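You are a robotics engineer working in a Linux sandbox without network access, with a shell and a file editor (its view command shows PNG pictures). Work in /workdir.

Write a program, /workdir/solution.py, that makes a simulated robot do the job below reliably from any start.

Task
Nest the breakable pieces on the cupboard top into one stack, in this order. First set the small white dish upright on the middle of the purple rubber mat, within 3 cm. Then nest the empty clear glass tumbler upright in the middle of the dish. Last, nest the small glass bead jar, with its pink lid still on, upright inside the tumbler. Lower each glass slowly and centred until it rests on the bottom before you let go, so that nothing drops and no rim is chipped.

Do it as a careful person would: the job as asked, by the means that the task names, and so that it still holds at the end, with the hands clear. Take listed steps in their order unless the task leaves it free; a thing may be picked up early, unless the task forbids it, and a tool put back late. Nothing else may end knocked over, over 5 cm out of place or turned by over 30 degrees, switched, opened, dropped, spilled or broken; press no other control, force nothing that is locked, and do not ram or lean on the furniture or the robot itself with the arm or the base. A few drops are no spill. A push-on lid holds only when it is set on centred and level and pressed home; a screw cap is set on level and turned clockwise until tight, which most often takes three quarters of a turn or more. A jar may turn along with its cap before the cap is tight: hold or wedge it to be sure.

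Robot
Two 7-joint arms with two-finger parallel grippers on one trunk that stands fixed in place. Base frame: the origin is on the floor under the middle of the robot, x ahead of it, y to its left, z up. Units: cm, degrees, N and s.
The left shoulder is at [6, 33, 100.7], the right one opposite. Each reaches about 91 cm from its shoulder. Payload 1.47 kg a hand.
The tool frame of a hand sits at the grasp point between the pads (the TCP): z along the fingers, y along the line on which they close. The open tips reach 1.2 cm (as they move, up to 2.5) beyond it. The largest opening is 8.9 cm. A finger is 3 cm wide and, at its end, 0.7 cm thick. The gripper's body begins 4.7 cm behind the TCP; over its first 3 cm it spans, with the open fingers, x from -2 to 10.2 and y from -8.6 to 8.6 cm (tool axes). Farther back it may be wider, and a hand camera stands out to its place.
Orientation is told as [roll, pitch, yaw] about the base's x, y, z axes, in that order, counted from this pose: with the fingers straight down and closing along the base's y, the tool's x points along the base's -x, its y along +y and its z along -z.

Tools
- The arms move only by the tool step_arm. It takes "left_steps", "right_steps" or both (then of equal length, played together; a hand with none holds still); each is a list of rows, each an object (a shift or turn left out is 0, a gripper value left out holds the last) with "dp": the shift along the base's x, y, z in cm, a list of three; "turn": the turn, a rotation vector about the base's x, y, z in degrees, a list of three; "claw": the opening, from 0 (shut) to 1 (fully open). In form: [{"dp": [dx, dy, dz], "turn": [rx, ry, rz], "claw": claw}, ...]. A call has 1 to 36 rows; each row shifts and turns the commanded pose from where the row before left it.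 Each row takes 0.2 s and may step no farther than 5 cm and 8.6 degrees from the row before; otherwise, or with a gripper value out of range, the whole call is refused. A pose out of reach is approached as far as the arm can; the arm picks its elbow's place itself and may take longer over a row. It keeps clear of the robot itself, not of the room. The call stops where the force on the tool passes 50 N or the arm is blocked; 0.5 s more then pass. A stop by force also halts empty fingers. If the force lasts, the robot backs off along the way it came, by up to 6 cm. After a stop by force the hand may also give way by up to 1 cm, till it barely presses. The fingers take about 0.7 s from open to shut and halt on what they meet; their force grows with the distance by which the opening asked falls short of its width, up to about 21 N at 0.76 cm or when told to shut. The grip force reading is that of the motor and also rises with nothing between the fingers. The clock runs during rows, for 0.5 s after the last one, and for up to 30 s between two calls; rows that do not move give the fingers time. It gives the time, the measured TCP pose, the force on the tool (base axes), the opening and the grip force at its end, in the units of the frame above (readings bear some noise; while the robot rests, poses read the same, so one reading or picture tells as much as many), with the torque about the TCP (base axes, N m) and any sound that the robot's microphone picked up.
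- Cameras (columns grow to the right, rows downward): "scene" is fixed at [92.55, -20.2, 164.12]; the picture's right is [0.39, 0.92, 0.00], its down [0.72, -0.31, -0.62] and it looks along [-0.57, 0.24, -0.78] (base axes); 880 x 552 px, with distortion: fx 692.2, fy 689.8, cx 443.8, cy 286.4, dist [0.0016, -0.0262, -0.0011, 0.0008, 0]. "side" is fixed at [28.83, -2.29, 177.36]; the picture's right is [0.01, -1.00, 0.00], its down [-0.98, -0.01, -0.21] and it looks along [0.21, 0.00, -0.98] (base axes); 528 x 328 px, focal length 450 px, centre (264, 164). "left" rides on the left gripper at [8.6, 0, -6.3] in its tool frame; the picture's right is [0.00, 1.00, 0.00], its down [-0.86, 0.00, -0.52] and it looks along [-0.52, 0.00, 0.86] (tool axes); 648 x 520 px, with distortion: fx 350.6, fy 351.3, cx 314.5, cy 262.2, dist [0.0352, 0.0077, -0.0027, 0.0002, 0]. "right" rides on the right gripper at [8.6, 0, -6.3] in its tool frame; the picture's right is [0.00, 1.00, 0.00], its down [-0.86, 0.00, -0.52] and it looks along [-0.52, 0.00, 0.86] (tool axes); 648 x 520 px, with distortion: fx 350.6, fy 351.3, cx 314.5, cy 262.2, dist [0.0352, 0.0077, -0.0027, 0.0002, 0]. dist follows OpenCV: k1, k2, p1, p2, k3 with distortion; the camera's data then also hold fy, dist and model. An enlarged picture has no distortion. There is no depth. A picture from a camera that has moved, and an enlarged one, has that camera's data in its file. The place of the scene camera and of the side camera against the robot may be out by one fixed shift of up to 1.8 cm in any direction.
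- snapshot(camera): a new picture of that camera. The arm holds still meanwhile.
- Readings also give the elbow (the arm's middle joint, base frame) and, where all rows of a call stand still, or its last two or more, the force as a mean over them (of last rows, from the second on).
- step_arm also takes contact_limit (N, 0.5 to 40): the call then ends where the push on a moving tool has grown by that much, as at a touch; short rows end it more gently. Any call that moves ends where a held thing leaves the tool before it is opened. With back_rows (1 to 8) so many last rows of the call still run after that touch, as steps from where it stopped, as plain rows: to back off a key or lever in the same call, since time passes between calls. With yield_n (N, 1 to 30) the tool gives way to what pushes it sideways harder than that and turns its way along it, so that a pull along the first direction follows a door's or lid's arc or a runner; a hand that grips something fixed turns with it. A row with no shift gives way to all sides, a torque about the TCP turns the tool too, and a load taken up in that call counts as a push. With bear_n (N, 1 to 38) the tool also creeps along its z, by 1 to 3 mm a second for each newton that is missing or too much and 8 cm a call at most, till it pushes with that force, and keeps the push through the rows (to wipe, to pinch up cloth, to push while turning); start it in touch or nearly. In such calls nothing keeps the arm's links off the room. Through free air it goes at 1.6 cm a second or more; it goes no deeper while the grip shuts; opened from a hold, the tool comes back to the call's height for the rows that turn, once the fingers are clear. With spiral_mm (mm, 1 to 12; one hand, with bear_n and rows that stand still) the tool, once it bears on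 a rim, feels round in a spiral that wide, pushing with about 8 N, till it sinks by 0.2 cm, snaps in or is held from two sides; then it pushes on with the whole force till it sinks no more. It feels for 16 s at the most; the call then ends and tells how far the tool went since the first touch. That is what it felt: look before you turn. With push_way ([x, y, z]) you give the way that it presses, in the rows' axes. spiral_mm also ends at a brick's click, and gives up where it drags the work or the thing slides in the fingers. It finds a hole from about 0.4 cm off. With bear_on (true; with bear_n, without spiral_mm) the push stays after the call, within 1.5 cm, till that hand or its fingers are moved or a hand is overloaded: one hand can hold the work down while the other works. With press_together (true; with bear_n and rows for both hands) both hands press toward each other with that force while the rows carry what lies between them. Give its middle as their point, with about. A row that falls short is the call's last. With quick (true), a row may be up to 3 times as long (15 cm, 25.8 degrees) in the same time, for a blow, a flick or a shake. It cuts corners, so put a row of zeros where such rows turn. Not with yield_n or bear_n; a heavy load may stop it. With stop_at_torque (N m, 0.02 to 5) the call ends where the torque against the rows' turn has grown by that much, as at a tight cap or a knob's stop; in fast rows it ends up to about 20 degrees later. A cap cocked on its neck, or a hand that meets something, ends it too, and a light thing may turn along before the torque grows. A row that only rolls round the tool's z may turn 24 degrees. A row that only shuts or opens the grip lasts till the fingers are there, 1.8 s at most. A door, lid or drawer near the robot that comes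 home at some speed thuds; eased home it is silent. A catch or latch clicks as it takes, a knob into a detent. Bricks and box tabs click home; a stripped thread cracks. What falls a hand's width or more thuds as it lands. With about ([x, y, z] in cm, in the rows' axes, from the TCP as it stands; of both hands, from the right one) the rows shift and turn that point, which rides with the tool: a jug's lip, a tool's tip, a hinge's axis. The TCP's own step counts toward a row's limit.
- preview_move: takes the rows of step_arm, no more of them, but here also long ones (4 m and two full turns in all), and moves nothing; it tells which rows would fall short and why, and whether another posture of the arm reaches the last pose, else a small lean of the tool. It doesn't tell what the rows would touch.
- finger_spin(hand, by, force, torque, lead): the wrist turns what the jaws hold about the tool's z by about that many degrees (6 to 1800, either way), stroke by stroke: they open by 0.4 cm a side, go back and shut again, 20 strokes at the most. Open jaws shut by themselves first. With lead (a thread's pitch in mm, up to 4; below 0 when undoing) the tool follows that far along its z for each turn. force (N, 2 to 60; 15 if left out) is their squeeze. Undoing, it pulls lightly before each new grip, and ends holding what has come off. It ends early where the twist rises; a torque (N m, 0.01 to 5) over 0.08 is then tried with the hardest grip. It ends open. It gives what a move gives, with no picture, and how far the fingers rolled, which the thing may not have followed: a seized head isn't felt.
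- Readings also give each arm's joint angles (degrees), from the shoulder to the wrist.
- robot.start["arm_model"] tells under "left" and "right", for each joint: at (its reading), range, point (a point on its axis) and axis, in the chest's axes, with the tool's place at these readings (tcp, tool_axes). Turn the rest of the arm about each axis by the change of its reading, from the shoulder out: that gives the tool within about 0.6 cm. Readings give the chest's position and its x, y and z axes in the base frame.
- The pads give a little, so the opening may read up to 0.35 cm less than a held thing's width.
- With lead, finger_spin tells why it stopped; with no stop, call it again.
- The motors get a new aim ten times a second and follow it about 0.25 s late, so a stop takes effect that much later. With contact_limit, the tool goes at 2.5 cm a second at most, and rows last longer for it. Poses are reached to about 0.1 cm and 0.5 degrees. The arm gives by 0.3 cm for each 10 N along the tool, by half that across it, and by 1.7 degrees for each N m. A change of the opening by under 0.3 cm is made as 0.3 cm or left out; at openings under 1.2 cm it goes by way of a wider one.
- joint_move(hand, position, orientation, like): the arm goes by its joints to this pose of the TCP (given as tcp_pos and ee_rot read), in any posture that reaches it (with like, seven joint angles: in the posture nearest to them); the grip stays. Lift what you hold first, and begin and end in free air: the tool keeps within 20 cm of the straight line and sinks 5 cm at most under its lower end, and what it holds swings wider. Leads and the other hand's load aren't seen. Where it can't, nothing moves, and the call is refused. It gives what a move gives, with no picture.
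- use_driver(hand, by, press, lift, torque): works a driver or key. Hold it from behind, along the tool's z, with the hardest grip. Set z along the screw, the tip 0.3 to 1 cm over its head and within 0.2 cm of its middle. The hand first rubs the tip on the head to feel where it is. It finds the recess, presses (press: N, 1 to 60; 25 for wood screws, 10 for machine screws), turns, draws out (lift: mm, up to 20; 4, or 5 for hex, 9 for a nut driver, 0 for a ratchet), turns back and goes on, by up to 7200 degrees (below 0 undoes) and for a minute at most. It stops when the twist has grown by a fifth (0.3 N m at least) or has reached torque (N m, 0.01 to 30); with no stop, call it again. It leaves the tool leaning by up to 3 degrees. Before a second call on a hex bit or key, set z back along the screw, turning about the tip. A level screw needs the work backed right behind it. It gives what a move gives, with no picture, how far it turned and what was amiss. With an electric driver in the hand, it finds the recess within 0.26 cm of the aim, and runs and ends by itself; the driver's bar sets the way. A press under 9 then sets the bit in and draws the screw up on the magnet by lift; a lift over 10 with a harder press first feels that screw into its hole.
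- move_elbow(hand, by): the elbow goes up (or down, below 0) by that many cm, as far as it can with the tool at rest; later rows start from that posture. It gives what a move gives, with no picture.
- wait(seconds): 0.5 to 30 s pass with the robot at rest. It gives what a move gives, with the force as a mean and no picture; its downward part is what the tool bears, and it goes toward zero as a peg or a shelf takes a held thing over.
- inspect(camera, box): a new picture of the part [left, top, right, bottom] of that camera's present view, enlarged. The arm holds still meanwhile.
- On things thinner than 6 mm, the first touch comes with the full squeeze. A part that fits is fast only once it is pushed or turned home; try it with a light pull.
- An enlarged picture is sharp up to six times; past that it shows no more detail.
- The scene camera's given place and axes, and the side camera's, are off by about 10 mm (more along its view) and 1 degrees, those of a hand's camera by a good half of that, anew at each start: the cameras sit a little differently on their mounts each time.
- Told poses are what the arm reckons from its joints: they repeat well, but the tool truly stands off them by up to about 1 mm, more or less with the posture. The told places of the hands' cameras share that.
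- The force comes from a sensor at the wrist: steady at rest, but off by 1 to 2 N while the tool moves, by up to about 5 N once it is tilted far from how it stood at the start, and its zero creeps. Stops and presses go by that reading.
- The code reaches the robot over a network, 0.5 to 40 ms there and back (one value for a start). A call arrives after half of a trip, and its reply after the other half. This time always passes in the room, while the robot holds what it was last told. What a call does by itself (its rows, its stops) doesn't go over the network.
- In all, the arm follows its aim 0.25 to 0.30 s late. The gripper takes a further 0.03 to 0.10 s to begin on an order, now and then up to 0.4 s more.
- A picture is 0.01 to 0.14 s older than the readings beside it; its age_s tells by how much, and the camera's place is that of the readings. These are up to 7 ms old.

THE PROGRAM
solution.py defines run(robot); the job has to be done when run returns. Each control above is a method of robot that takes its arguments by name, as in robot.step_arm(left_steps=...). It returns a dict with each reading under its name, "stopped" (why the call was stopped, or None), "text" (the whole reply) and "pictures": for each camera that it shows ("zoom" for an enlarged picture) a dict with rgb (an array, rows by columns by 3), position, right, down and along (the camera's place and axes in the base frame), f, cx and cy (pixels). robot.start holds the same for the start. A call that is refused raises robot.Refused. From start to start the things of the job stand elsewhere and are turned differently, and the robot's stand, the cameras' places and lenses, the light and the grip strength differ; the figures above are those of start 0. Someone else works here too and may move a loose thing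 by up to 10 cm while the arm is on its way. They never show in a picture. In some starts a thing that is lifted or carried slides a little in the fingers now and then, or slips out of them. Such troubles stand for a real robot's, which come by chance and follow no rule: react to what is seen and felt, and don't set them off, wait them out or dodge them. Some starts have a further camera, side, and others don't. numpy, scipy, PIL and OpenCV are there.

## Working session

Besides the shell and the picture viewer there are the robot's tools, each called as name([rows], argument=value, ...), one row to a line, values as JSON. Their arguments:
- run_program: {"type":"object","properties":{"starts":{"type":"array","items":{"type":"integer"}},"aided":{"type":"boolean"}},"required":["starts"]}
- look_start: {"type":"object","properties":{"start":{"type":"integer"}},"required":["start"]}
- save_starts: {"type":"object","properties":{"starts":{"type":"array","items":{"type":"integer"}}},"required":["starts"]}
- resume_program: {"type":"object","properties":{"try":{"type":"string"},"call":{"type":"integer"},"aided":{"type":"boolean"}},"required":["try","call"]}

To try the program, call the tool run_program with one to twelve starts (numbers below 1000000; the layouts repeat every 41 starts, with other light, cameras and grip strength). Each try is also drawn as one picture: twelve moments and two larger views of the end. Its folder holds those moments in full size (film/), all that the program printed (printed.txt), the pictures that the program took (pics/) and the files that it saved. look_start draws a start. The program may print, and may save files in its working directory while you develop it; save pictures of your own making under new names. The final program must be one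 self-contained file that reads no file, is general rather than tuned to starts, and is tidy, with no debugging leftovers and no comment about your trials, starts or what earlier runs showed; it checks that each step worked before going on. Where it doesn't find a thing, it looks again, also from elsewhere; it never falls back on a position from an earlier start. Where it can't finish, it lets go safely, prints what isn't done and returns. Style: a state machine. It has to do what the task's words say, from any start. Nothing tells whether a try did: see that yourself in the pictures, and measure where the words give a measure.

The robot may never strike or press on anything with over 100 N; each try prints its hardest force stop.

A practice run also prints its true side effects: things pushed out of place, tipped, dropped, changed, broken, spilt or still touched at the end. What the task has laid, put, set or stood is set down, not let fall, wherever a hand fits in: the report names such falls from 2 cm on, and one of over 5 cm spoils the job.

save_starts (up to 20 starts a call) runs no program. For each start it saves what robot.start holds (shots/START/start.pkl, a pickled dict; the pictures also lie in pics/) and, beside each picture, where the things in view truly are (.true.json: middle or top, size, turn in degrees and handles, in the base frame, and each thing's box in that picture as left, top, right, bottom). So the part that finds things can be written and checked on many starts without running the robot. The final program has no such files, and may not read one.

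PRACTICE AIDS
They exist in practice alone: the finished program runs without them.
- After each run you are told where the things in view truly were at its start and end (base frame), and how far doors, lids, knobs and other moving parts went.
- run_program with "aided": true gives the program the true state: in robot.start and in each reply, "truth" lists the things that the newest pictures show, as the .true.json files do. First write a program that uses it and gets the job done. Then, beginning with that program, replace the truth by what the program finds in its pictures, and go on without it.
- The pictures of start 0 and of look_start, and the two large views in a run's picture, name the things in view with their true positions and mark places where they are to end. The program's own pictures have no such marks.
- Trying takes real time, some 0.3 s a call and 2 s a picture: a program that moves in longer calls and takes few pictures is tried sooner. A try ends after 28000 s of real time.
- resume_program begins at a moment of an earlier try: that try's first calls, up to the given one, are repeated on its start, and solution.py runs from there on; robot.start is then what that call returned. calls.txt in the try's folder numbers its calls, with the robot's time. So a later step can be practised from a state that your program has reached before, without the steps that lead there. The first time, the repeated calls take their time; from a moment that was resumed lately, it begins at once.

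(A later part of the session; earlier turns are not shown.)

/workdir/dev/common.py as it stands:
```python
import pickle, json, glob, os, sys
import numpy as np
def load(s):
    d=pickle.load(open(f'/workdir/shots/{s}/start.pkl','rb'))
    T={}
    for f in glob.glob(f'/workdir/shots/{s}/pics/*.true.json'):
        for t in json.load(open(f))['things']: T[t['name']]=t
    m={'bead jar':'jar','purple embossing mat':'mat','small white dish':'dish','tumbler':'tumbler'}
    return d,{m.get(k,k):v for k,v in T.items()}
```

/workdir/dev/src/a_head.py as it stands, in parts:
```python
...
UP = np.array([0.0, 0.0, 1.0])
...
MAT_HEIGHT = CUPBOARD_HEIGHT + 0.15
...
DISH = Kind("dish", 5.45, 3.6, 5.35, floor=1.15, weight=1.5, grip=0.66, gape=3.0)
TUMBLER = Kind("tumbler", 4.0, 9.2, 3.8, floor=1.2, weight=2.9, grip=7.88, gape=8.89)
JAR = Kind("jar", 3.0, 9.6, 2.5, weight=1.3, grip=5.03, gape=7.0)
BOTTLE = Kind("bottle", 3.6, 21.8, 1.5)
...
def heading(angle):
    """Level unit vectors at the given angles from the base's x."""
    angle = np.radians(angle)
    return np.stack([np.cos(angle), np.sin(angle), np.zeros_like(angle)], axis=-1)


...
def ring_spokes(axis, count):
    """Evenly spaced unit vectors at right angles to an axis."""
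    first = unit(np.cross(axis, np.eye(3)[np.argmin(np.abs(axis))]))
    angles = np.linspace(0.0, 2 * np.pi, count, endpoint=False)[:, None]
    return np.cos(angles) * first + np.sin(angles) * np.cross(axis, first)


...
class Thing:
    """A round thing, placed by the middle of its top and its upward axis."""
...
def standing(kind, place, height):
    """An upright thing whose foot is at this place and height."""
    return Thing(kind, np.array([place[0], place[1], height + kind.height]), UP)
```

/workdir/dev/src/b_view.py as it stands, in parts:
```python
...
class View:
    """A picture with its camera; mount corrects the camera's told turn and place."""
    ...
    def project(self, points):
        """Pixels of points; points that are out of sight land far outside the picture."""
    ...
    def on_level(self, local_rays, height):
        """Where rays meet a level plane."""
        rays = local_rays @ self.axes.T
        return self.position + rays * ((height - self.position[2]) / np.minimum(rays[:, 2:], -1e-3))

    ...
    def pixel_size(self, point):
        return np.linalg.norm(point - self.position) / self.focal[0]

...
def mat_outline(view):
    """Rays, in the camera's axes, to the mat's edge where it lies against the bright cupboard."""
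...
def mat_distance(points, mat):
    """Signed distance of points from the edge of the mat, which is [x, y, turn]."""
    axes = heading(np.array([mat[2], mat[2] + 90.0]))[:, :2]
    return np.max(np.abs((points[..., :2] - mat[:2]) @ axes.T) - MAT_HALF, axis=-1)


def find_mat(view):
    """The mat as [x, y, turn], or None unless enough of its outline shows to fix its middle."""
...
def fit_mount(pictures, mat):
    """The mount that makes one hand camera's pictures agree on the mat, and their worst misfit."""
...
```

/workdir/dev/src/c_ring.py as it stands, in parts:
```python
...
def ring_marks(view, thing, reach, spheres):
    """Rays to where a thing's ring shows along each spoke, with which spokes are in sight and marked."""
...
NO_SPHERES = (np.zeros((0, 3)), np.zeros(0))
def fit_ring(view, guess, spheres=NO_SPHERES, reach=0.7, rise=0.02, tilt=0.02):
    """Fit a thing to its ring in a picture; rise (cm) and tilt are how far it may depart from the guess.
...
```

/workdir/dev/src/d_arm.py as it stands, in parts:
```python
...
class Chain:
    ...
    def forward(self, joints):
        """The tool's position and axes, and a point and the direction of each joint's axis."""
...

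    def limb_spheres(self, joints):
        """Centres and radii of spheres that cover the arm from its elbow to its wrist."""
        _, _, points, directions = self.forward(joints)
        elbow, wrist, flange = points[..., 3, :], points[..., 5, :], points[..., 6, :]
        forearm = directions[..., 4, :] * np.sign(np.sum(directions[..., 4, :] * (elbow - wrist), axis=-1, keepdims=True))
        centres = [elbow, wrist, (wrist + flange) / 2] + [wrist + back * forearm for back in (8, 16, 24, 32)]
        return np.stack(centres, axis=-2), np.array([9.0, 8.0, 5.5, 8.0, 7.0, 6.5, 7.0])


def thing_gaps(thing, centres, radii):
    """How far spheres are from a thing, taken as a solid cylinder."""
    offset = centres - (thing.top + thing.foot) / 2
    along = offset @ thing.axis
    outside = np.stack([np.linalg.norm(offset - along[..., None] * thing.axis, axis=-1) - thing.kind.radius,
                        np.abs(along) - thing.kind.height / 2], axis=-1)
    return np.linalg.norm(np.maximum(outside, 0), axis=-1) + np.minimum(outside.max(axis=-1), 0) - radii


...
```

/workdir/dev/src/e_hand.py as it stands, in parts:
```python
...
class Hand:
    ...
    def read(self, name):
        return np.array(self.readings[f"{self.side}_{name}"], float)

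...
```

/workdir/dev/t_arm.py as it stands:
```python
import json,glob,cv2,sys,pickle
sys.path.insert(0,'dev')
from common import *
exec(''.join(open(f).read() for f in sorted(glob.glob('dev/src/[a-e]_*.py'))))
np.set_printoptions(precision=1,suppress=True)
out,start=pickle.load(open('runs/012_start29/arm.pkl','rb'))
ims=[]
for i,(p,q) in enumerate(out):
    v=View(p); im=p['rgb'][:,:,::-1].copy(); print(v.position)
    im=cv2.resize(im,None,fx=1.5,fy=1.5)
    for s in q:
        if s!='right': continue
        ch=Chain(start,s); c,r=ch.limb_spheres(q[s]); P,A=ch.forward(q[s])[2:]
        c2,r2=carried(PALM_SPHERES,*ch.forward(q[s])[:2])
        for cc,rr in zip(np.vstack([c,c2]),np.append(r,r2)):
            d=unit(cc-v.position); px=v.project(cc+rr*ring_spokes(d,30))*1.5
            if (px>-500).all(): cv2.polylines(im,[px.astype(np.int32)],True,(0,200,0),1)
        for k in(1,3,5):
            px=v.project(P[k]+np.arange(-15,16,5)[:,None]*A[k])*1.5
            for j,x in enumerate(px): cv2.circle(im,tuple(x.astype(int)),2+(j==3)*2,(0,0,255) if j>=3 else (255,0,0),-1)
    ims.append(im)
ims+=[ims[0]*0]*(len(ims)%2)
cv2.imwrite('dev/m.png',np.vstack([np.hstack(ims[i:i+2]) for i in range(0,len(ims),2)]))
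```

View /workdir/dev/m.png

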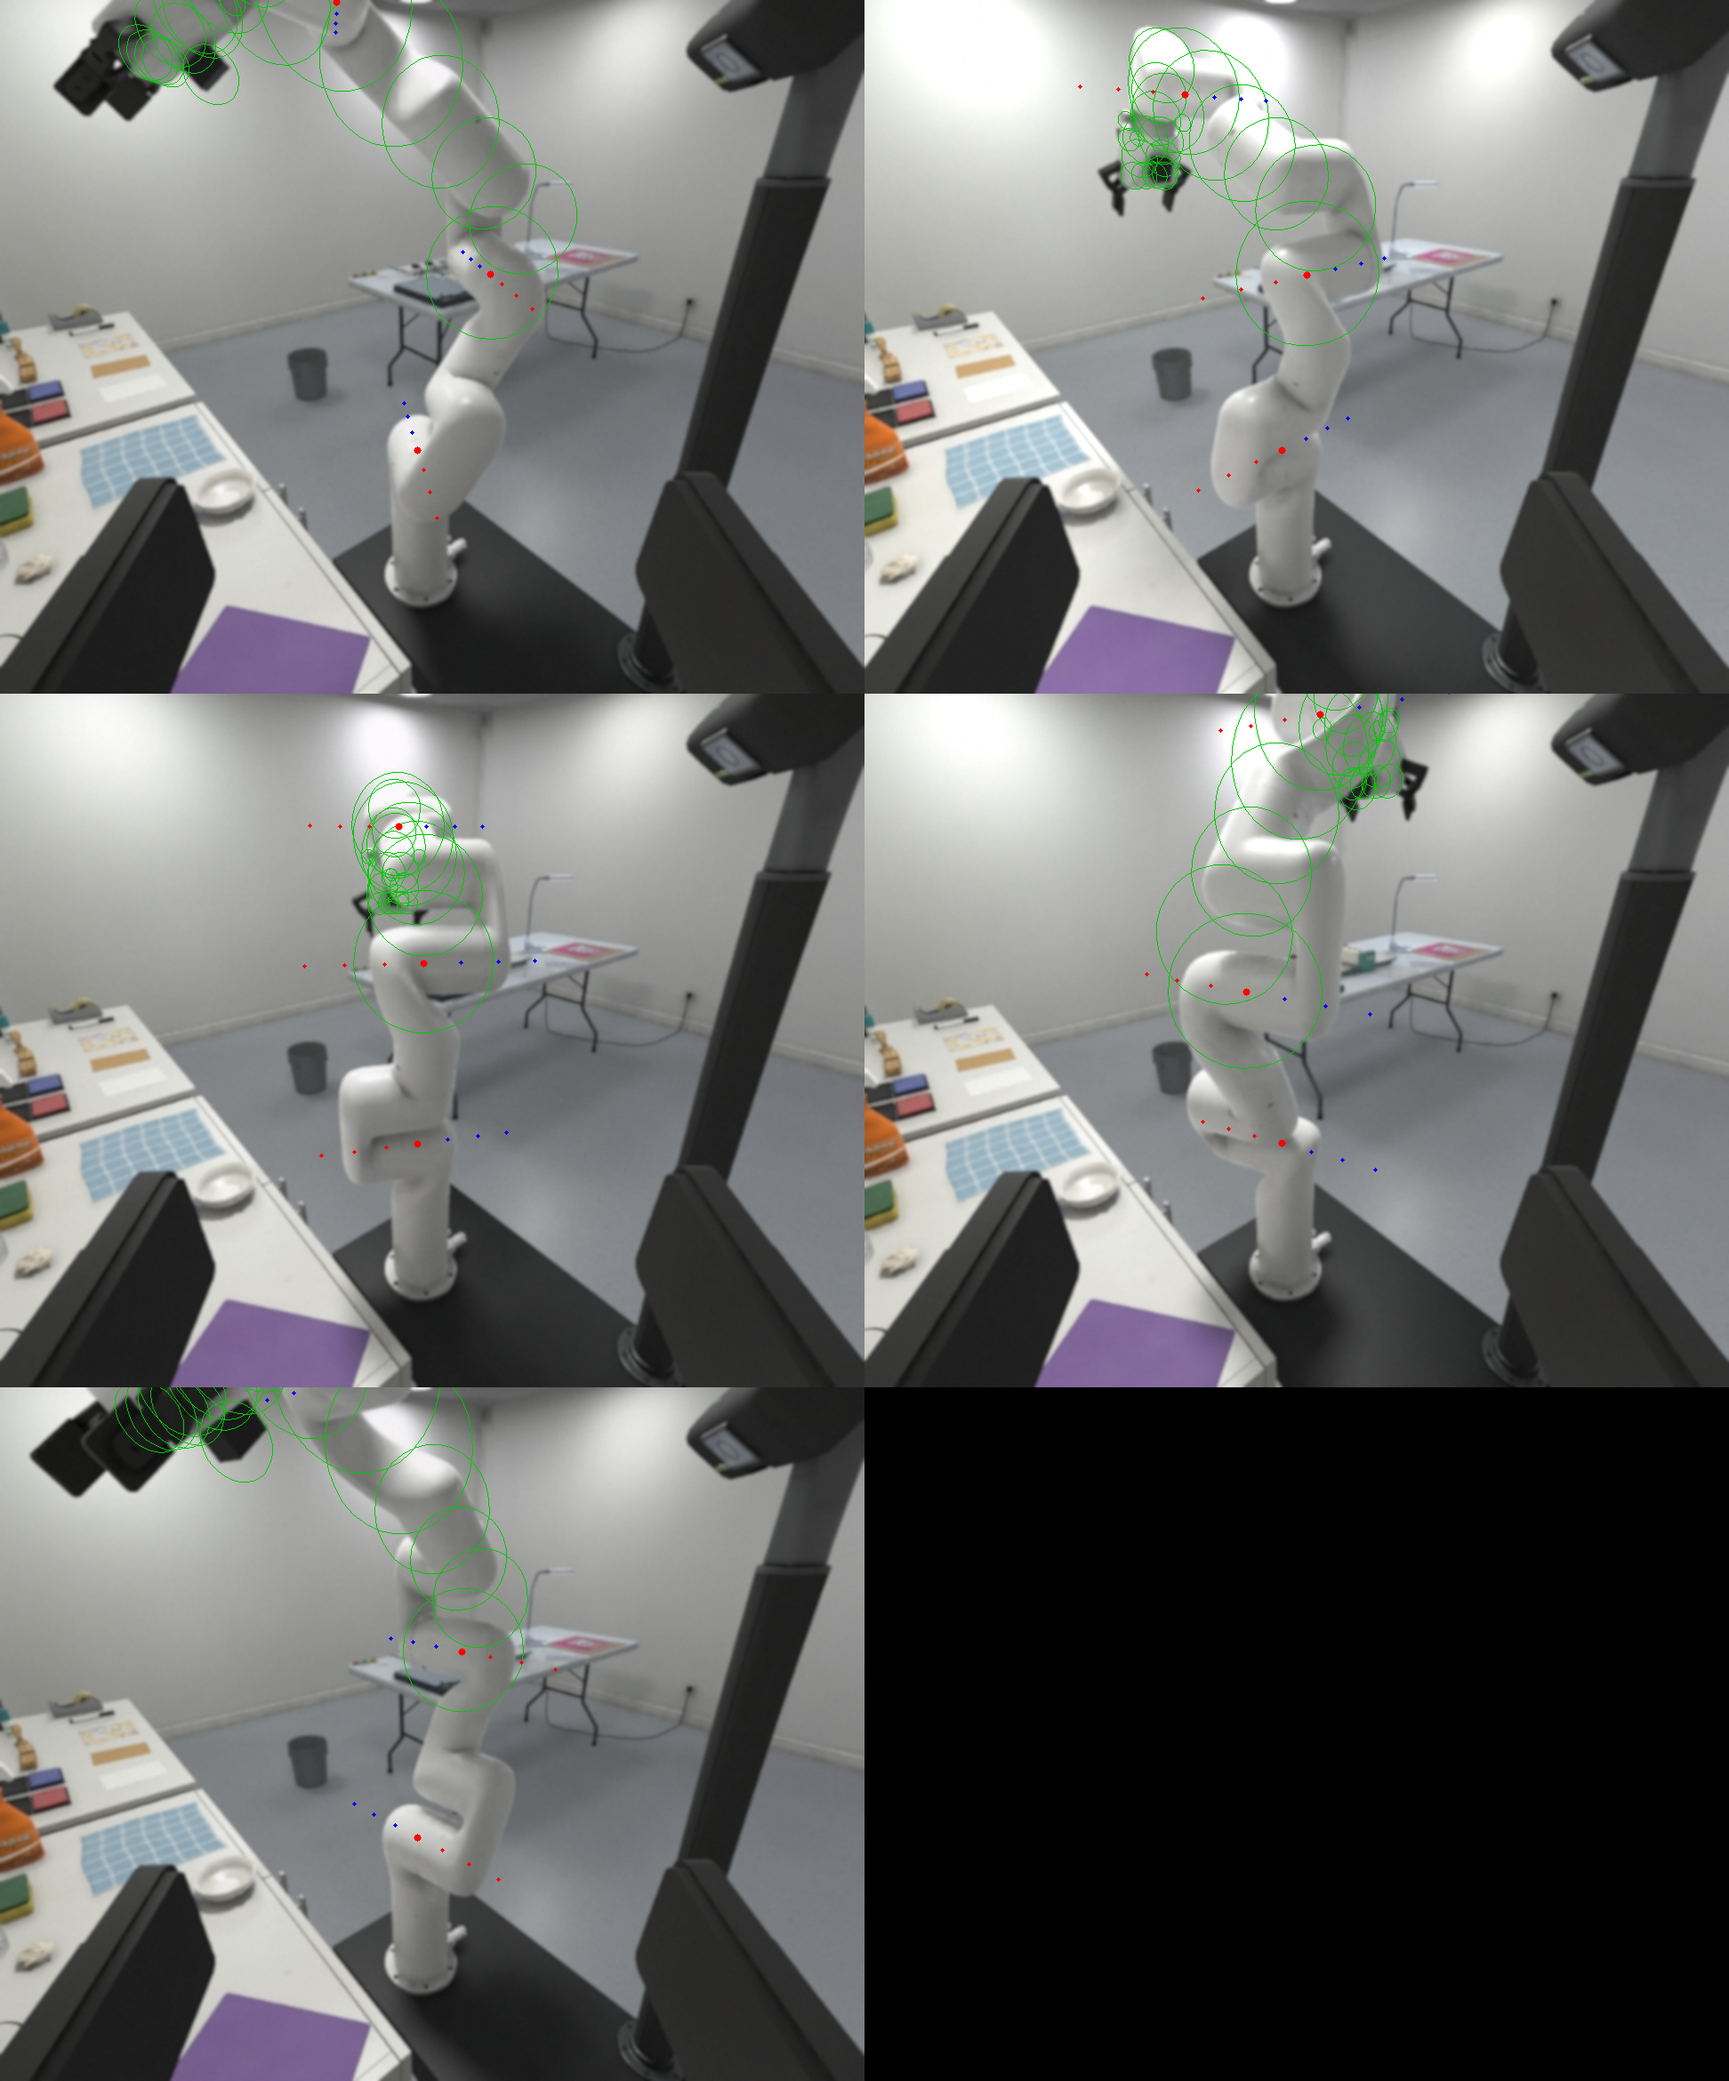

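```bash
cd /workdir && python - <<'EOF'
s=open('dev/src/d_arm.py').read()
a=s.index("    def limb_spheres"); b=s.index("def thing_gaps")
s=s[:a]+'''    def limb_spheres(self, joints):
        """Centres and radii of spheres that cover the arm from its elbow, which bulges outward, to its wrist."""
        _, _, points, directions = self.forward(joints)
        elbow, wrist, flange = points[..., 3, :], points[..., 5, :], points[..., 6, :]
        back = directions[..., 4, :] * np.sign(np.sum(directions[..., 4, :] * (elbow - wrist), axis=-1, keepdims=True))
        outward = directions[..., 3, :] * np.sign(self.shoulder[1])
        centres = [elbow - outward, elbow + 7.5 * outward, wrist + 25 * back + 7.5 * outward, wrist + 25 * back,
                   wrist + 16 * back, wrist + 8 * back, wrist, (wrist + flange) / 2]
        return np.stack(centres, axis=-2), np.array([6.5, 5.3, 5.3, 6.0, 6.5, 7.0, 7.5, 5.5])


'''+s[b:]
open('dev/src/d_arm.py','w').write(s)
EOF
python dev/t_arm.py >/dev/null; python - <<'EOF'
import sys,glob,pickle
sys.path.insert(0,'dev')
from common import *
exec(''.join(open(f).read() for f in sorted(glob.glob('dev/src/[a-e]_*.py'))))
np.set_printoptions(precision=1,suppress=True)
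for s in range(41):
    d,T=load(s)
    print(s,list(T.keys())) if s<2 else None
for s in (6,17,21,29,31):
    out,pics,wall=pickle.load(open(f'runs/008_start{s}/survey.pkl','rb'))
    N={}
    for o in out:
        for t in o[3]: N[t['name']]=t
    print(s,wall,{k:(np.array(v['centre']),v.get('yaw')) for k,v in N.items()})
EOF
```

```text
0 ['dish', 'mat', 'tumbler', 'jar']
1 ['dish', 'mat', 'tumbler', 'jar']
6 (45.0, np.float64(79.90391844077658)) {'small white dish': (array([75.7, -9. , 83.8]), 69.0), 'purple embossing mat': (array([56.7,  6. , 82.1]), 149.0), 'tumbler': (array([78.1, 18. , 86.6]), 103.0), 'bead jar': (array([ 93.9, -15.8,  86.6]), 50.0), 'bead jar lid': (array([ 93.9, -15.8,  90.9]), 50.0)}
17 (45.0, np.float64(80.07986068027894)) {'small white dish': (array([ 78.7, -15.5,  83.8]), -113.0), 'purple embossing mat': (array([55.2, 13.7, 82.1]), 28.0), 'tumbler': (array([78.1, 29.4, 86.6]), -34.0), 'bead jar': (array([82.2,  7.4, 86.6]), 8.0), 'bead jar lid': (array([82.2,  7.4, 90.9]), 8.0), 'crumpled paper ball': (array([94.6, -1.6, 83.2]), -135.0), 'lid': (array([103.2,  -1.4, 103. ]), -135.0)}
21 (45.0, np.float64(70.62503035560195)) {'small white dish': (array([ 67.4, -12.4,  83.8]), -10.0), 'purple embossing mat': (array([46.2,  3.5, 82.1]), -71.0), 'tumbler': (array([58. , 20.2, 86.6]), 64.0), 'bead jar': (array([76.9, 17.8, 86.6]), -70.0), 'bead jar lid': (array([76.9, 17.8, 90.9]), -70.0), 'crumpled paper ball': (array([87.5, -8.6, 83.2]), -135.0), 'lid': (array([ 96.2,  -8.5, 103. ]), -135.0)}
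29 (0.0, np.float64(69.98803098119419)) {'small white dish': (array([ 27.8, -64.4,  83.8]), 140.0), 'purple embossing mat': (array([ 34.7, -28.8,  82.1]), 37.0), 'tumbler': (array([ 59.5, -44. ,  86.6]), 163.0), 'bead jar': (array([ 65.4, -63.5,  86.6]), -45.0), 'bead jar lid': (array([ 65.4, -63.5,  90.9]), -45.0), 'lid': (array([ 62., -74., 103.]), 180.0), 'crumpled paper ball': (array([ 55.8, -68. ,  83.2]), 180.0)}
31 (46.0, np.float64(84.72657655492607)) {'small white dish': (array([ 85.2, -16.6,  83.8]), -12.0), 'purple embossing mat': (array([59.6, 14.1, 82.1]), 134.0), 'tumbler': (array([70.3, 29. , 86.6]), -13.0), 'bead jar': (array([88.2,  6. , 86.6]), -176.0), 'bead jar lid': (array([88.2,  6. , 90.9]), -176.0)}
```

View /workdir/dev/m.png

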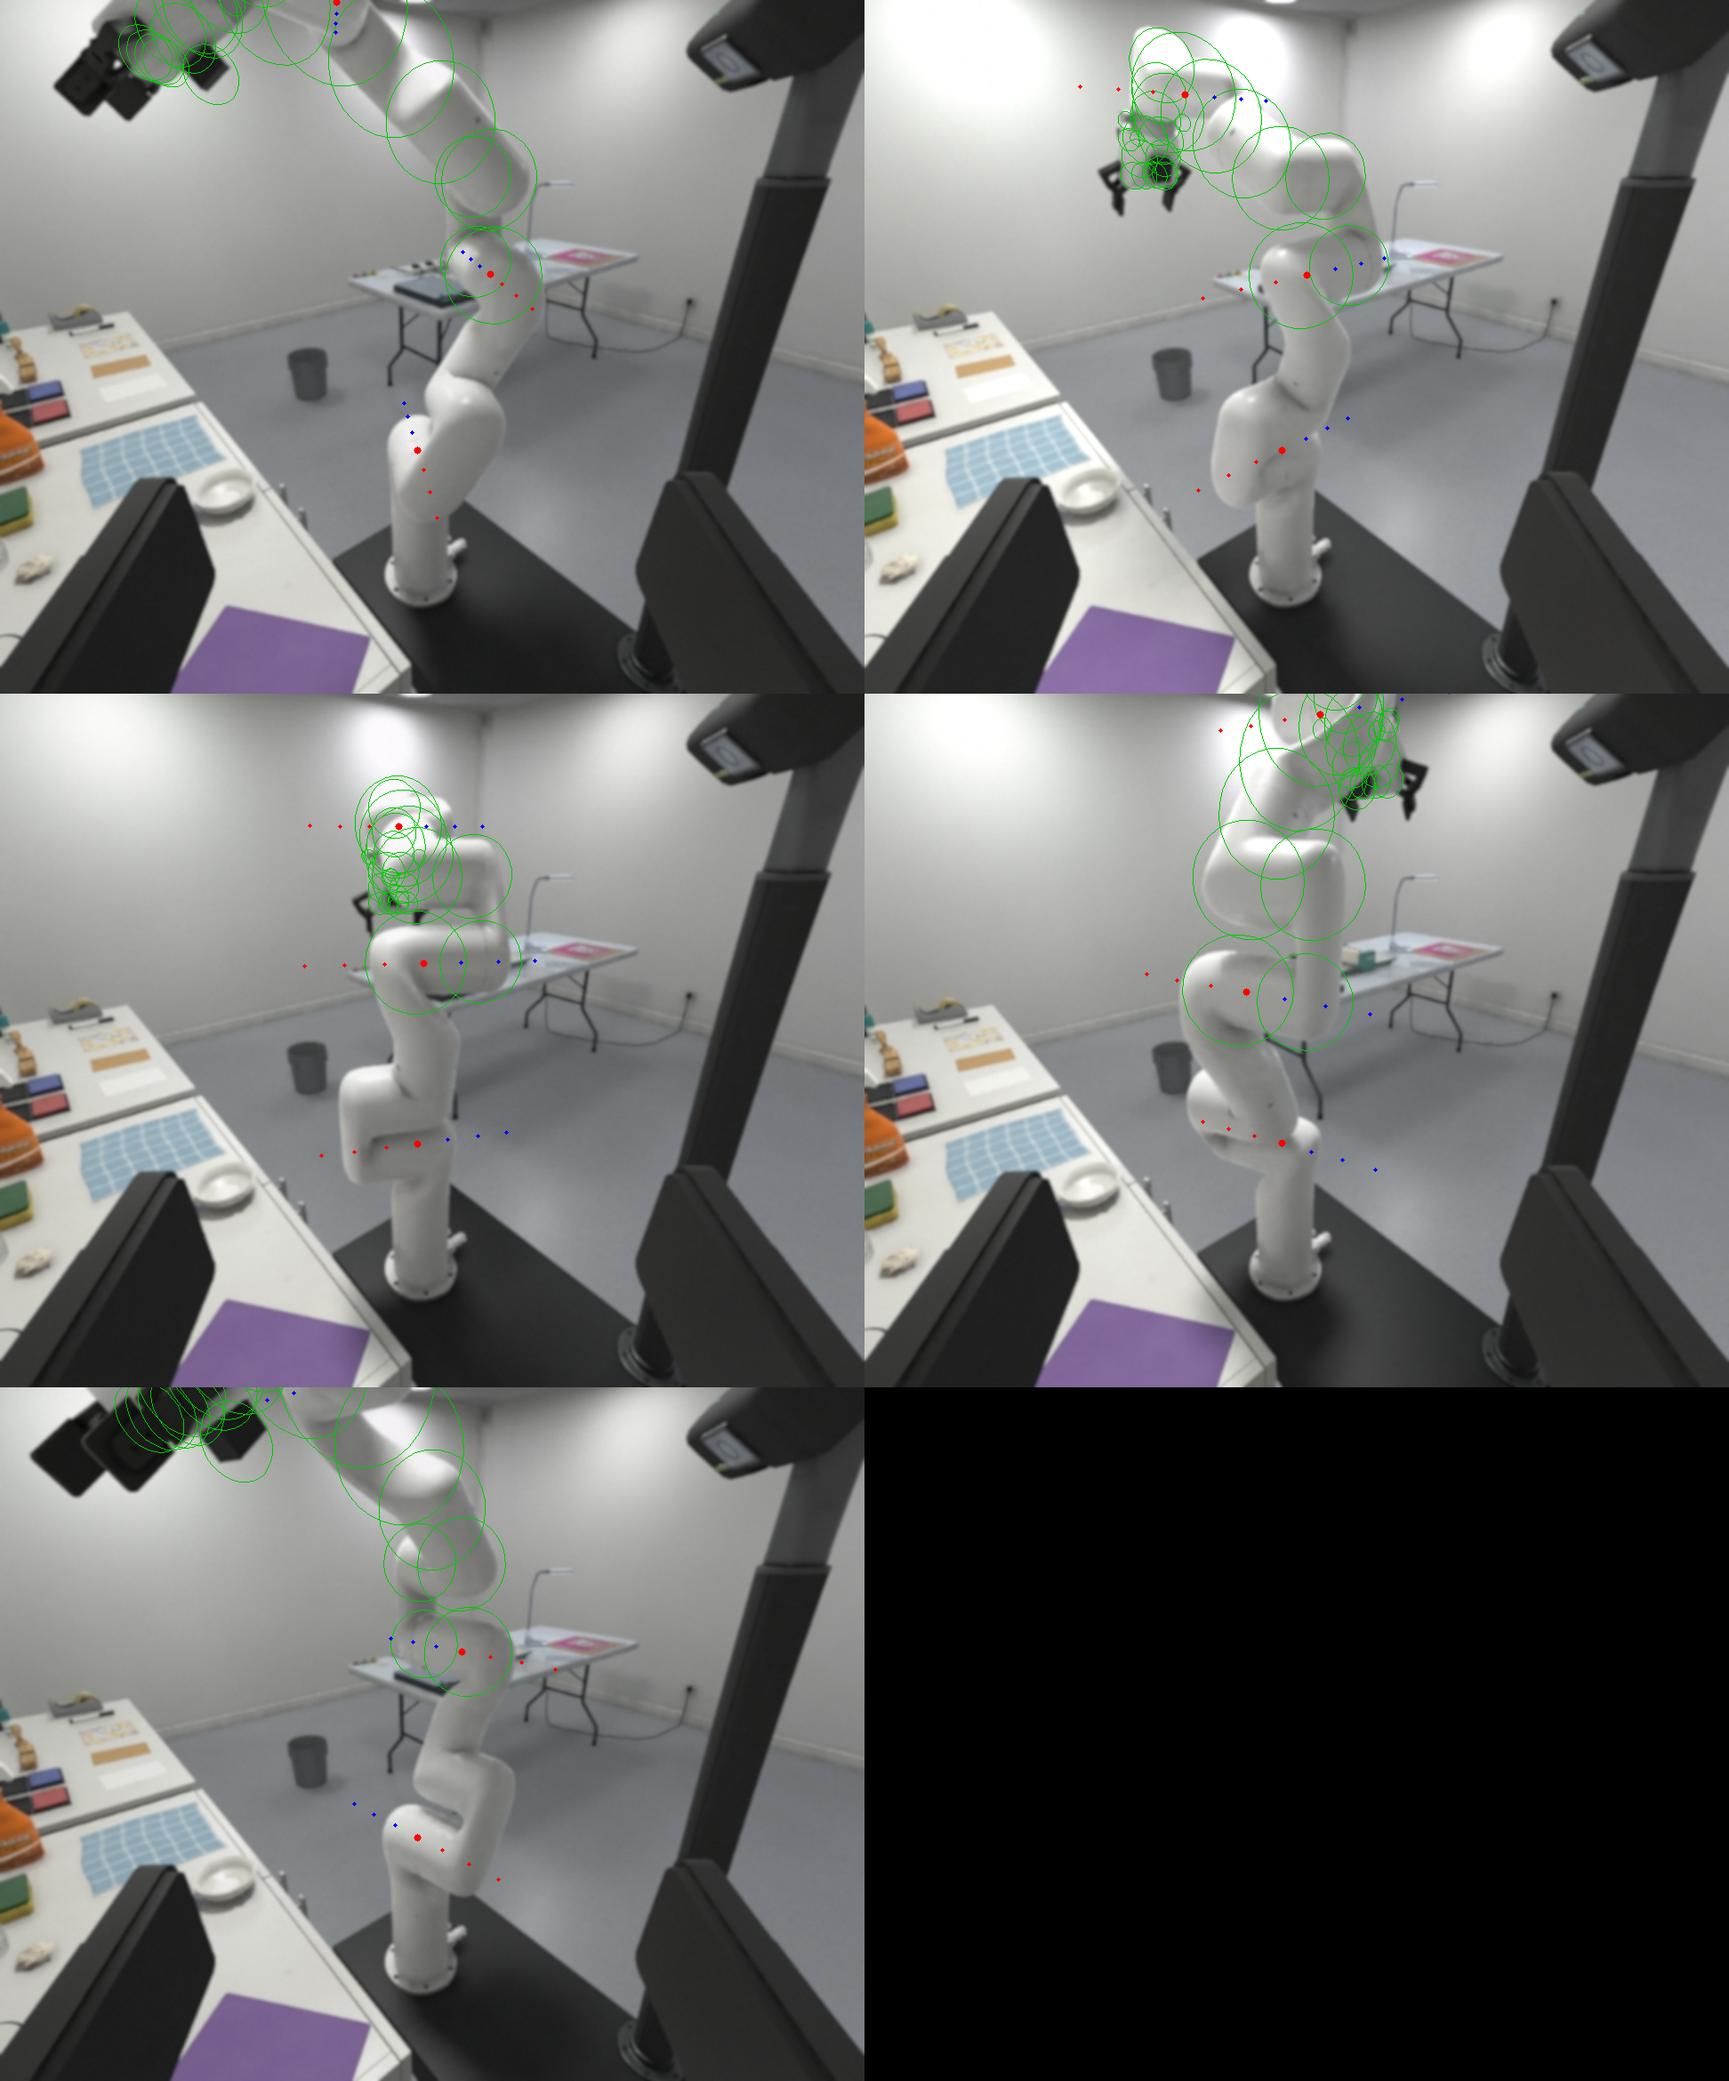

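```bash
cd /workdir && cat > dev/lib.py <<'EOF'
import json,glob,cv2,sys,pickle,time
sys.path.insert(0,'/workdir/dev')
from common import *
exec(compile(''.join(open(f).read() for f in sorted(glob.glob('/workdir/dev/src/[a-z]_*.py'))),'sol','exec'))
np.set_printoptions(precision=2,suppress=True,linewidth=200)
NAMES={'small white dish':DISH,'tumbler':TUMBLER,'bead jar':JAR}
def true_things(lst):
    out={}
    for t in lst:
        if t['name'] in NAMES:
            k=NAMES[t['name']]; c=np.array(t['centre'],float)
            out[k]=Thing(k,c+UP*(k.height-t['size'][2]/2),UP)
        if t['name']=='lid': out[BOTTLE]=standing(BOTTLE,t['centre'],82.)
    return out
EOF
cat > dev/t_cal.py <<'EOF'
from lib import *
for s in (6,17,21,29,31):
    out,pics,wall=pickle.load(open(f'/workdir/runs/008_start{s}/survey.pkl','rb'))
    d,T=load(s)
    if s==6: print(out[0][3])
    for side in('left','right'):
        P=[o for o in out if o[0]==side]
        m0=find_mat(View(P[0][2])); t0=time.time()
        mount,mat,mis=fit_mount([o[2] for o in P if o[1]!='d'],m0)
        print(s,side,np.degrees(mount[:3]),mount[3:],'mat',mat[:2]-T['mat']['centre'][:2],'mis %.3f'%mis,'t %.1f'%(time.time()-t0))
        for o in P:
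            v=View(o[2],mount); line=f'    {o[1]} '
            for k,th in true_things(o[3]).items():
                g=standing(k,th.top,82.)
                f,sup,sight=fit_ring(v,Thing(k,g.top+[.3,-.2,0],UP))
                if sight>.3: line+=f'| {k.name} {(f.top-g.top)[:2]} {sup:.2f}/{sight:.2f} d{np.linalg.norm(v.position-g.top):.0f} '
            print(line)
EOF
cd dev && python t_cal.py
```

```text
[{'name': 'small white dish', 'centre': [75.7, -9.0, 83.8], 'size': [11.0, 10.7, 3.6], 'yaw': 69.0, 'tilt': 0, 'foot_top_z': [82.0, 85.6]}, {'name': 'purple embossing mat', 'centre': [56.7, 6.0, 82.1], 'size': [15.2, 22.6, 0.1], 'yaw': 149.0, 'tilt': 0, 'foot_top_z': [82.0, 82.1]}, {'name': 'tumbler', 'centre': [78.1, 18.0, 86.6], 'size': [8.0, 7.8, 9.2], 'yaw': 103.0, 'tilt': 0, 'foot_top_z': [82.0, 91.2]}, {'name': 'bead jar', 'centre': [93.9, -15.8, 86.6], 'size': [6.0, 6.0, 9.3], 'yaw': 50.0, 'tilt': 0, 'foot_top_z': [82.0, 91.3]}]
6 left [ 0.22  0.22 -0.18] [0.03 0.01 0.5 ] mat [0.08 0.05] mis 0.010 t 0.1
    c | dish [-0.    0.33] 0.46/1.00 d50 | tumbler [0.  0.2] 0.60/1.00 d43 
    a | dish [0.3  0.02] 0.45/1.00 d32 | tumbler [0.03 0.28] 0.51/1.00 d39 
    b | dish [0.08 0.38] 0.44/1.00 d40 | jar [0.32 0.01] 0.35/0.50 d51 
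    d | dish [0.09 0.35] 0.47/1.00 d50 | tumbler [-0.06  0.14] 0.75/1.00 d44 | jar [0.1  0.23] 0.72/1.00 d55 
6 right [-0.26  0.32 -0.08] [-0.09  0.2   0.86] mat [-0.04 -0.09] mis 0.009 t 0.1
    c | dish [ 0.2  -0.12] 0.46/1.00 d45 | tumbler [-0.14  0.1 ] 0.62/0.66 d47 
    a 
    b | dish [-0.09  0.29] 0.43/1.00 d51 | tumbler [-0.16  0.12] 0.60/1.00 d43 | jar [ 0.3 -0.2] 0.00/1.00 d63 
    d | dish [ 0.11 -0.21] 0.41/1.00 d47 | tumbler [-0.21 -0.07] 0.73/1.00 d49 | jar [0.01 0.02] 0.95/1.00 d50 
17 left [ 0.09  0.03 -0.45] [-0.24 -0.27  0.53] mat [ 0.02 -0.12] mis 0.009 t 0.1
    c | dish [-0.18 -0.02] 0.44/1.00 d56 | tumbler [ 0.09 -0.29] 0.47/1.00 d43 | jar [ 0.18 -0.28] 0.88/1.00 d45 
    a | tumbler [ 0.05 -0.02] 0.36/1.00 d41 | jar [ 0.14 -0.21] 0.55/0.83 d33 
    b 
    d | dish [-0.01  0.07] 0.52/1.00 d54 | tumbler [-0.02 -0.25] 0.74/1.00 d49 | jar [-0.02 -0.14] 0.78/1.00 d44 
17 right [ 0.42  0.01 -0.41] [0.3  0.38 0.94] mat [-0.01  0.11] mis 0.019 t 0.1
    c | tumbler [-0.14  0.14] 0.45/0.50 d49 | jar [0.14 0.23] 0.89/1.00 d45 
    a | tumbler [-0.2   0.21] 0.47/0.54 d43 
    b | dish [-0.06  0.53] 0.49/1.00 d54 | jar [0.06 0.26] 0.82/1.00 d43 
    d | dish [0.14 0.31] 0.55/1.00 d51 | tumbler [-0.18 -0.02] 0.77/1.00 d53 | jar [0.03 0.13] 0.83/1.00 d45 | bottle [-0.14  0.25] 0.62/0.74 d47 
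21 left [ 0.11  0.26 -0.54] [0.1  0.28 0.3 ] mat [-0.14  0.03] mis 0.015 t 0.1
    c | dish [-0.07  0.07] 0.46/1.00 d49 | tumbler [-0.29 -0.03] 0.67/1.00 d37 | jar [-0.27  0.17] 0.49/0.51 d49 
    a | dish [0.09 0.05] 0.47/1.00 d36 | tumbler [-0.21  0.02] 0.55/1.00 d39 | jar [ 0.3 -0.2] 0.00/1.00 d48 
    b | dish [-0.16  0.41] 0.52/1.00 d35 
    d | dish [ 0.01 -0.07] 0.53/1.00 d52 | tumbler [-0.2 -0.1] 0.77/1.00 d43 | jar [-0.29  0.07] 0.93/1.00 d48 
21 right [-0.21  0.43  0.22] [-0.22 -0.17  0.02] mat [0.02 0.03] mis 0.012 t 0.1
    c | dish [ 0.02 -0.04] 0.50/1.00 d47 | tumbler [ 0.07 -0.09] 0.58/1.00 d44 
    a | tumbler [ 0.15 -0.06] 0.46/1.00 d38 
    b | dish [-0.29  0.16] 0.54/1.00 d44 
    d | dish [0.07 0.31] 0.52/1.00 d50 | tumbler [ 0.11 -0.03] 0.74/1.00 d50 | jar [-0.    0.02] 0.82/1.00 d49 | bottle [-0.23  0.14] 0.57/0.71 d44 
29 left [0.01 0.09 0.61] [-0.09  0.09  1.33] mat [-0.02  0.05] mis 0.018 t 0.1
    c | dish [-0.11  0.27] 0.52/0.77 d57 | tumbler [-0.02  0.01] 0.54/0.72 d48 
    a 
    b | dish [-0.28  0.25] 0.38/0.59 d52 
    d | dish [-0.    0.33] 0.45/1.00 d56 | tumbler [-0.17  0.05] 0.66/1.00 d46 | jar [-0.16 -0.1 ] 0.36/1.00 d58 
29 right [ 0.2   0.18 -0.41] [ 0.13  0.21 -0.3 ] mat [-0.04 -0.13] mis 0.009 t 0.1
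    c 
    a 
    b | dish [-0.1   0.13] 0.38/0.38 d55 | tumbler [-0.07 -0.16] 0.46/1.00 d40 | jar [-0.1  -0.52] 0.73/1.00 d57 
    d | dish [ 0.06 -0.03] 0.61/1.00 d55 | tumbler [-0.15 -0.2 ] 0.98/1.00 d47 | jar [-0.15 -0.19] 0.86/1.00 d51 
31 left [ 0.18  0.12 -0.14] [ 0.16 -0.14  0.23] mat [0.13 0.02] mis 0.012 t 0.1
    c | dish [-0.09  0.15] 0.50/0.59 d61 | tumbler [-0.02 -0.03] 0.57/1.00 d38 
    a | tumbler [ 0.05 -0.01] 0.55/1.00 d43 
    b 
    d | dish [ 0.21 -0.12] 0.50/1.00 d58 | tumbler [ 0.05 -0.1 ] 0.68/1.00 d44 | jar [0.17 0.01] 0.97/1.00 d47 
31 right [-0.16 -0.17  0.06] [ 0.25 -0.25 -0.25] mat [-0.09  0.21] mis 0.010 t 0.1
    c | tumbler [-0.3   0.26] 0.56/1.00 d42 | jar [0.12 0.42] 0.88/1.00 d47 
    a | tumbler [-0.34  0.22] 0.45/0.91 d34 
    b | dish [0.45 0.04] 0.46/1.00 d58 | tumbler [-0.3  0.2] 0.45/0.74 d30 | jar [0.12 0.33] 0.85/1.00 d46 
    d | dish [0.28 0.15] 0.47/1.00 d54 | tumbler [-0.26  0.07] 0.73/1.00 d51 | jar [-0.08  0.27] 0.91/1.00 d46 
```

```bash
cd /workdir && cat > dev/t_show.py <<'EOF'
from lib import *
def tile(v,th,f=None,marks=None,size=300,margin=1.6):
    c=v.project(th.top); r=th.kind.ring*margin/v.pixel_size(th.top)
    M=np.array([[size/2/r,0,size/2-c[0]*size/2/r],[0,size/2/r,size/2-c[1]*size/2/r]])
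    im=cv2.warpAffine(v.picture['rgb'][:,:,::-1].copy(),M,(size,size),flags=cv2.INTER_CUBIC)
    def dots(P,col):
        for q in v.project(P)@M[:,:2].T+M[:,2]:
            if np.abs(q).max()<3000: cv2.circle(im,tuple(np.round(q).astype(int)),1,col,-1)
    if f is not None: dots(f.top+f.kind.ring*ring_spokes(f.axis,24),(0,200,0))
    if marks is not None: dots(marks,(0,0,255))
    return im
def sheet(ims,n=6,path='/workdir/dev/m.png'):
    ims=list(ims)+[ims[0]*0]*(-len(ims)%n)
    cv2.imwrite(path,np.vstack([np.hstack(ims[i:i+n]) for i in range(0,len(ims),n)]))
if __name__=='__main__':
    ims=[]
    for s in (6,17,21,29,31):
        out,pics,wall=pickle.load(open(f'/workdir/runs/008_start{s}/survey.pkl','rb'))
        for side in('left','right'):
            P=[o for o in out if o[0]==side]
            mount,mat,mis=fit_mount([o[2] for o in P if o[1]!='d'],find_mat(View(P[0][2])))
            L=[o for o in P if DISH in true_things(o[3])]
            o=min(L,key=lambda o:np.linalg.norm(o[2]['position']-true_things(o[3])[DISH].top))
            v=View(o[2],mount); g=standing(DISH,true_things(o[3])[DISH].top,82.)
            rays,sight,marked=ring_marks(v,g,.5,NO_SPHERES)
            ims.append(tile(v,g,g,(v.position+rays)[marked]))
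    for n in('d1','d2','d3','d4','d5'):
        o=pickle.load(open(f'/workdir/runs/006_start32/{n}.pkl','rb')); v=View(o['pic']); 
        T=o['truth']; T=T if isinstance(T,list) else list(T.values())
        g=true_things(T)[DISH]; ims.append(tile(v,g))
    sheet(ims,5)
EOF
cd dev && python t_show.py
```

```text
(no output)
```

View /workdir/dev/m.png

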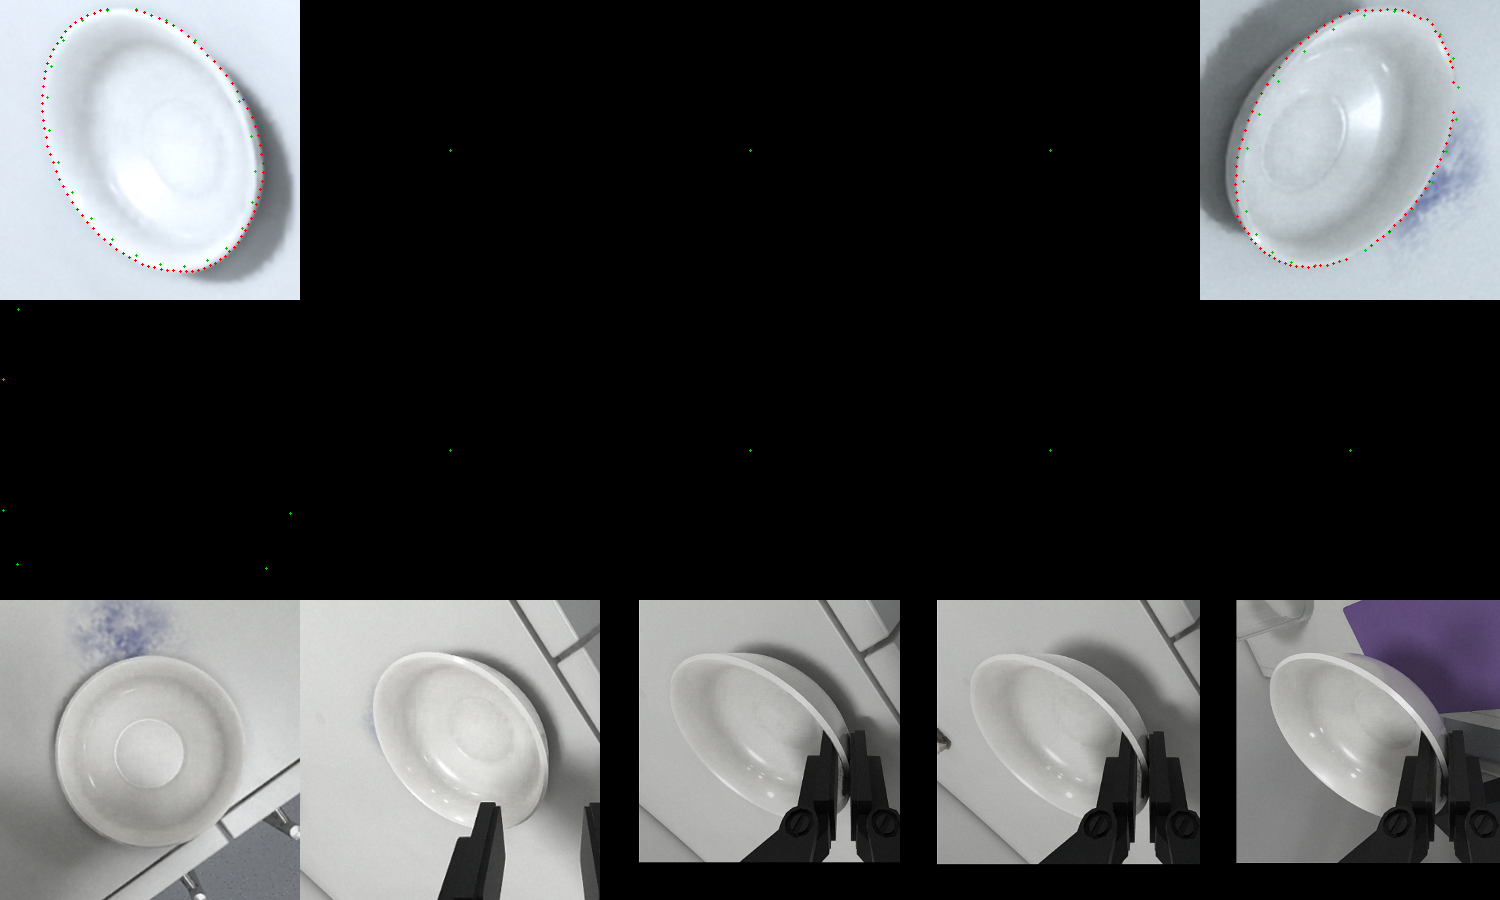

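```bash
cd /workdir && cat > dev/t_bundle.py <<'EOF'
from lib import *
KS=[DISH,TUMBLER,JAR,BOTTLE]
sets=[]
for s in (6,17,21,29,31):
    out,pics,wall=pickle.load(open(f'/workdir/runs/008_start{s}/survey.pkl','rb'))
    d,T=load(s)
    for side in('left','right'):
        P=[o for o in out if o[0]==side]
        mount,mat,mis=fit_mount([o[2] for o in P if o[1]!='d'],find_mat(View(P[0][2])))
        obs=[]
        for o in P:
            v=View(o[2],mount)
            r=mat_outline(v)
            if len(r): 
                r=r[np.abs(mat_distance(v.on_level(r,MAT_HEIGHT),mat))<.25]
                obs.append(('mat',o[2],r[::3],None))
            for k,th in true_things(o[3]).items():
                g=standing(k,th.top,82.)
                rays,sight,marked=ring_marks(v,g,.45,NO_SPHERES)
                if marked.sum()>50 and k is not BOTTLE:
                    l=rays[marked]@v.axes; obs.append((k,o[2],(l/l[:,2:])[::2],g))
        sets.append((s,side,mount,mat,np.array(T['mat']['centre'][:2]),obs))
def res(x,detail=False):
    G=x[:12]; R=[]; D=[]
    for i,(s,side,mount,mat,tm,obs) in enumerate(sets):
        y=x[12+9*i:21+9*i]; R.append((y[6:8]-tm)*1.0)
        for k,p,r,g in obs:
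            v=View(p,y[:6])
            if k=='mat':
                pts=v.on_level(r,MAT_HEIGHT+G[8]); ax=heading(np.array([y[8],y[8]+90]))[:,:2]
                e=np.max(np.abs((pts[:,:2]-y[6:8])@ax.T)-G[6:8],axis=1)-G[9]*np.linalg.norm(pts-v.position,axis=1)/350
            else:
                j=KS.index(k); pts=v.on_level(r,g.top[2]+G[3+j]); e=np.linalg.norm(pts[:,:2]-g.top[:2],axis=1)-G[j]
            R.append(e); D.append((s,side,getattr(k,'name',k),np.median(np.abs(e))))
    R.append(G[10:]); R.append([G[8]*10])
    return D if detail else np.concatenate(R)
x0=np.concatenate([[5.5,3.8,2.5,0,0,0,11.3,7.6,0,0,0,0]]+[np.concatenate([m,mat]) for _,_,m,mat,_,_ in sets])
f=least_squares(res,x0,loss='cauchy',f_scale=.05,x_scale=np.concatenate([np.ones(12)*.1]+[[.01]*3+[.5]*3+[.1,.1,1]]*len(sets)),max_nfev=15)
np.set_printoptions(precision=3)
print(f.x[:12])
np.set_printoptions(precision=2)
for i,(s,side,mount,mat,tm,obs) in enumerate(sets):
    y=f.x[12+9*i:21+9*i]; print(s,side,np.degrees(y[:3]),y[3:6],'was',np.degrees(mount[:3]),mount[3:],y[6:8]-tm)
D=res(f.x,True)
for n in('mat','dish','tumbler','jar'): print(n,np.array([d[3] for d in D if d[2]==n]))
EOF
cd dev && time python t_bundle.py
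```

```text
[ 5.533  3.888  2.483 -0.07   0.089  0.053 11.326  7.626 -0.    -0.24  -0.    -0.   ]
6 left [0.17 0.46 0.07] [-0.1  -0.05  0.58] was [ 0.22  0.22 -0.18] [0.03 0.01 0.5 ] [0.08 0.04]
6 right [-0.09  0.29  0.18] [-0.09  0.3   0.86] was [-0.26  0.32 -0.08] [-0.09  0.2   0.86] [-0.03 -0.06]
17 left [ 0.02 -0.3  -0.77] [-0.04 -0.28  0.55] was [ 0.09  0.03 -0.45] [-0.24 -0.27  0.53] [-0.02 -0.11]
17 right [ 0.34  0.01 -0.03] [0.28 0.34 0.89] was [ 0.42  0.01 -0.41] [0.3  0.38 0.94] [0.   0.12]
21 left [ 0.39  0.25 -0.13] [0.07 0.43 0.19] was [ 0.11  0.26 -0.54] [0.1  0.28 0.3 ] [-0.06  0.09]
21 right [-0.3   0.53  0.12] [-0.29 -0.22 -0.01] was [-0.21  0.43  0.22] [-0.22 -0.17  0.02] [0.   0.03]
29 left [ 0.06 -0.21  0.46] [0.12 0.1  1.34] was [0.01 0.09 0.61] [-0.09  0.09  1.33] [-0.02  0.03]
29 right [ 0.22 -0.01 -0.63] [ 0.26  0.18 -0.33] was [ 0.2   0.18 -0.41] [ 0.13  0.21 -0.3 ] [-0.01 -0.15]
31 left [0.07 0.27 0.01] [ 0.06 -0.19  0.25] was [ 0.18  0.12 -0.14] [ 0.16 -0.14  0.23] [0.1  0.02]
31 right [-0.11 -0.04  0.68] [ 0.27 -0.23 -0.2 ] was [-0.16 -0.17  0.06] [ 0.25 -0.25 -0.25] [0.07 0.24]
mat [0.02 0.01 0.02 0.02 0.01 0.02 0.01 0.01 0.01 0.03 0.02 0.02 0.03 0.01 0.02 0.03 0.02 0.04 0.02 0.01 0.01 0.03 0.01 0.01 0.02 0.02 0.01 0.03 0.01 0.01 0.02 0.02 0.01 0.02 0.02 0.01 0.04 0.07 0.02
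 0.02]
dish [0.05 0.06 0.09 0.05 0.04 0.04 0.02 0.05 0.03 0.06 0.07 0.05 0.04 0.04 0.05 0.03 0.05 0.05 0.04 0.05 0.17 0.03 0.04 0.05 0.11]
tumbler [0.04 0.04 0.05 0.05 0.05 0.04 0.05 0.07 0.11 0.02 0.03 0.05 0.03 0.06 0.05 0.06 0.05 0.05 0.06 0.05 0.13 0.02 0.04 0.04 0.07 0.16 0.12 0.08]
jar [0.08 0.05 0.11 0.12 0.03 0.04 0.08 0.08 0.06 0.07 0.18 0.08 0.05 0.03 0.17 0.05]
real	0m16.907s
user	0m19.370s
sys	0m0.164s
```

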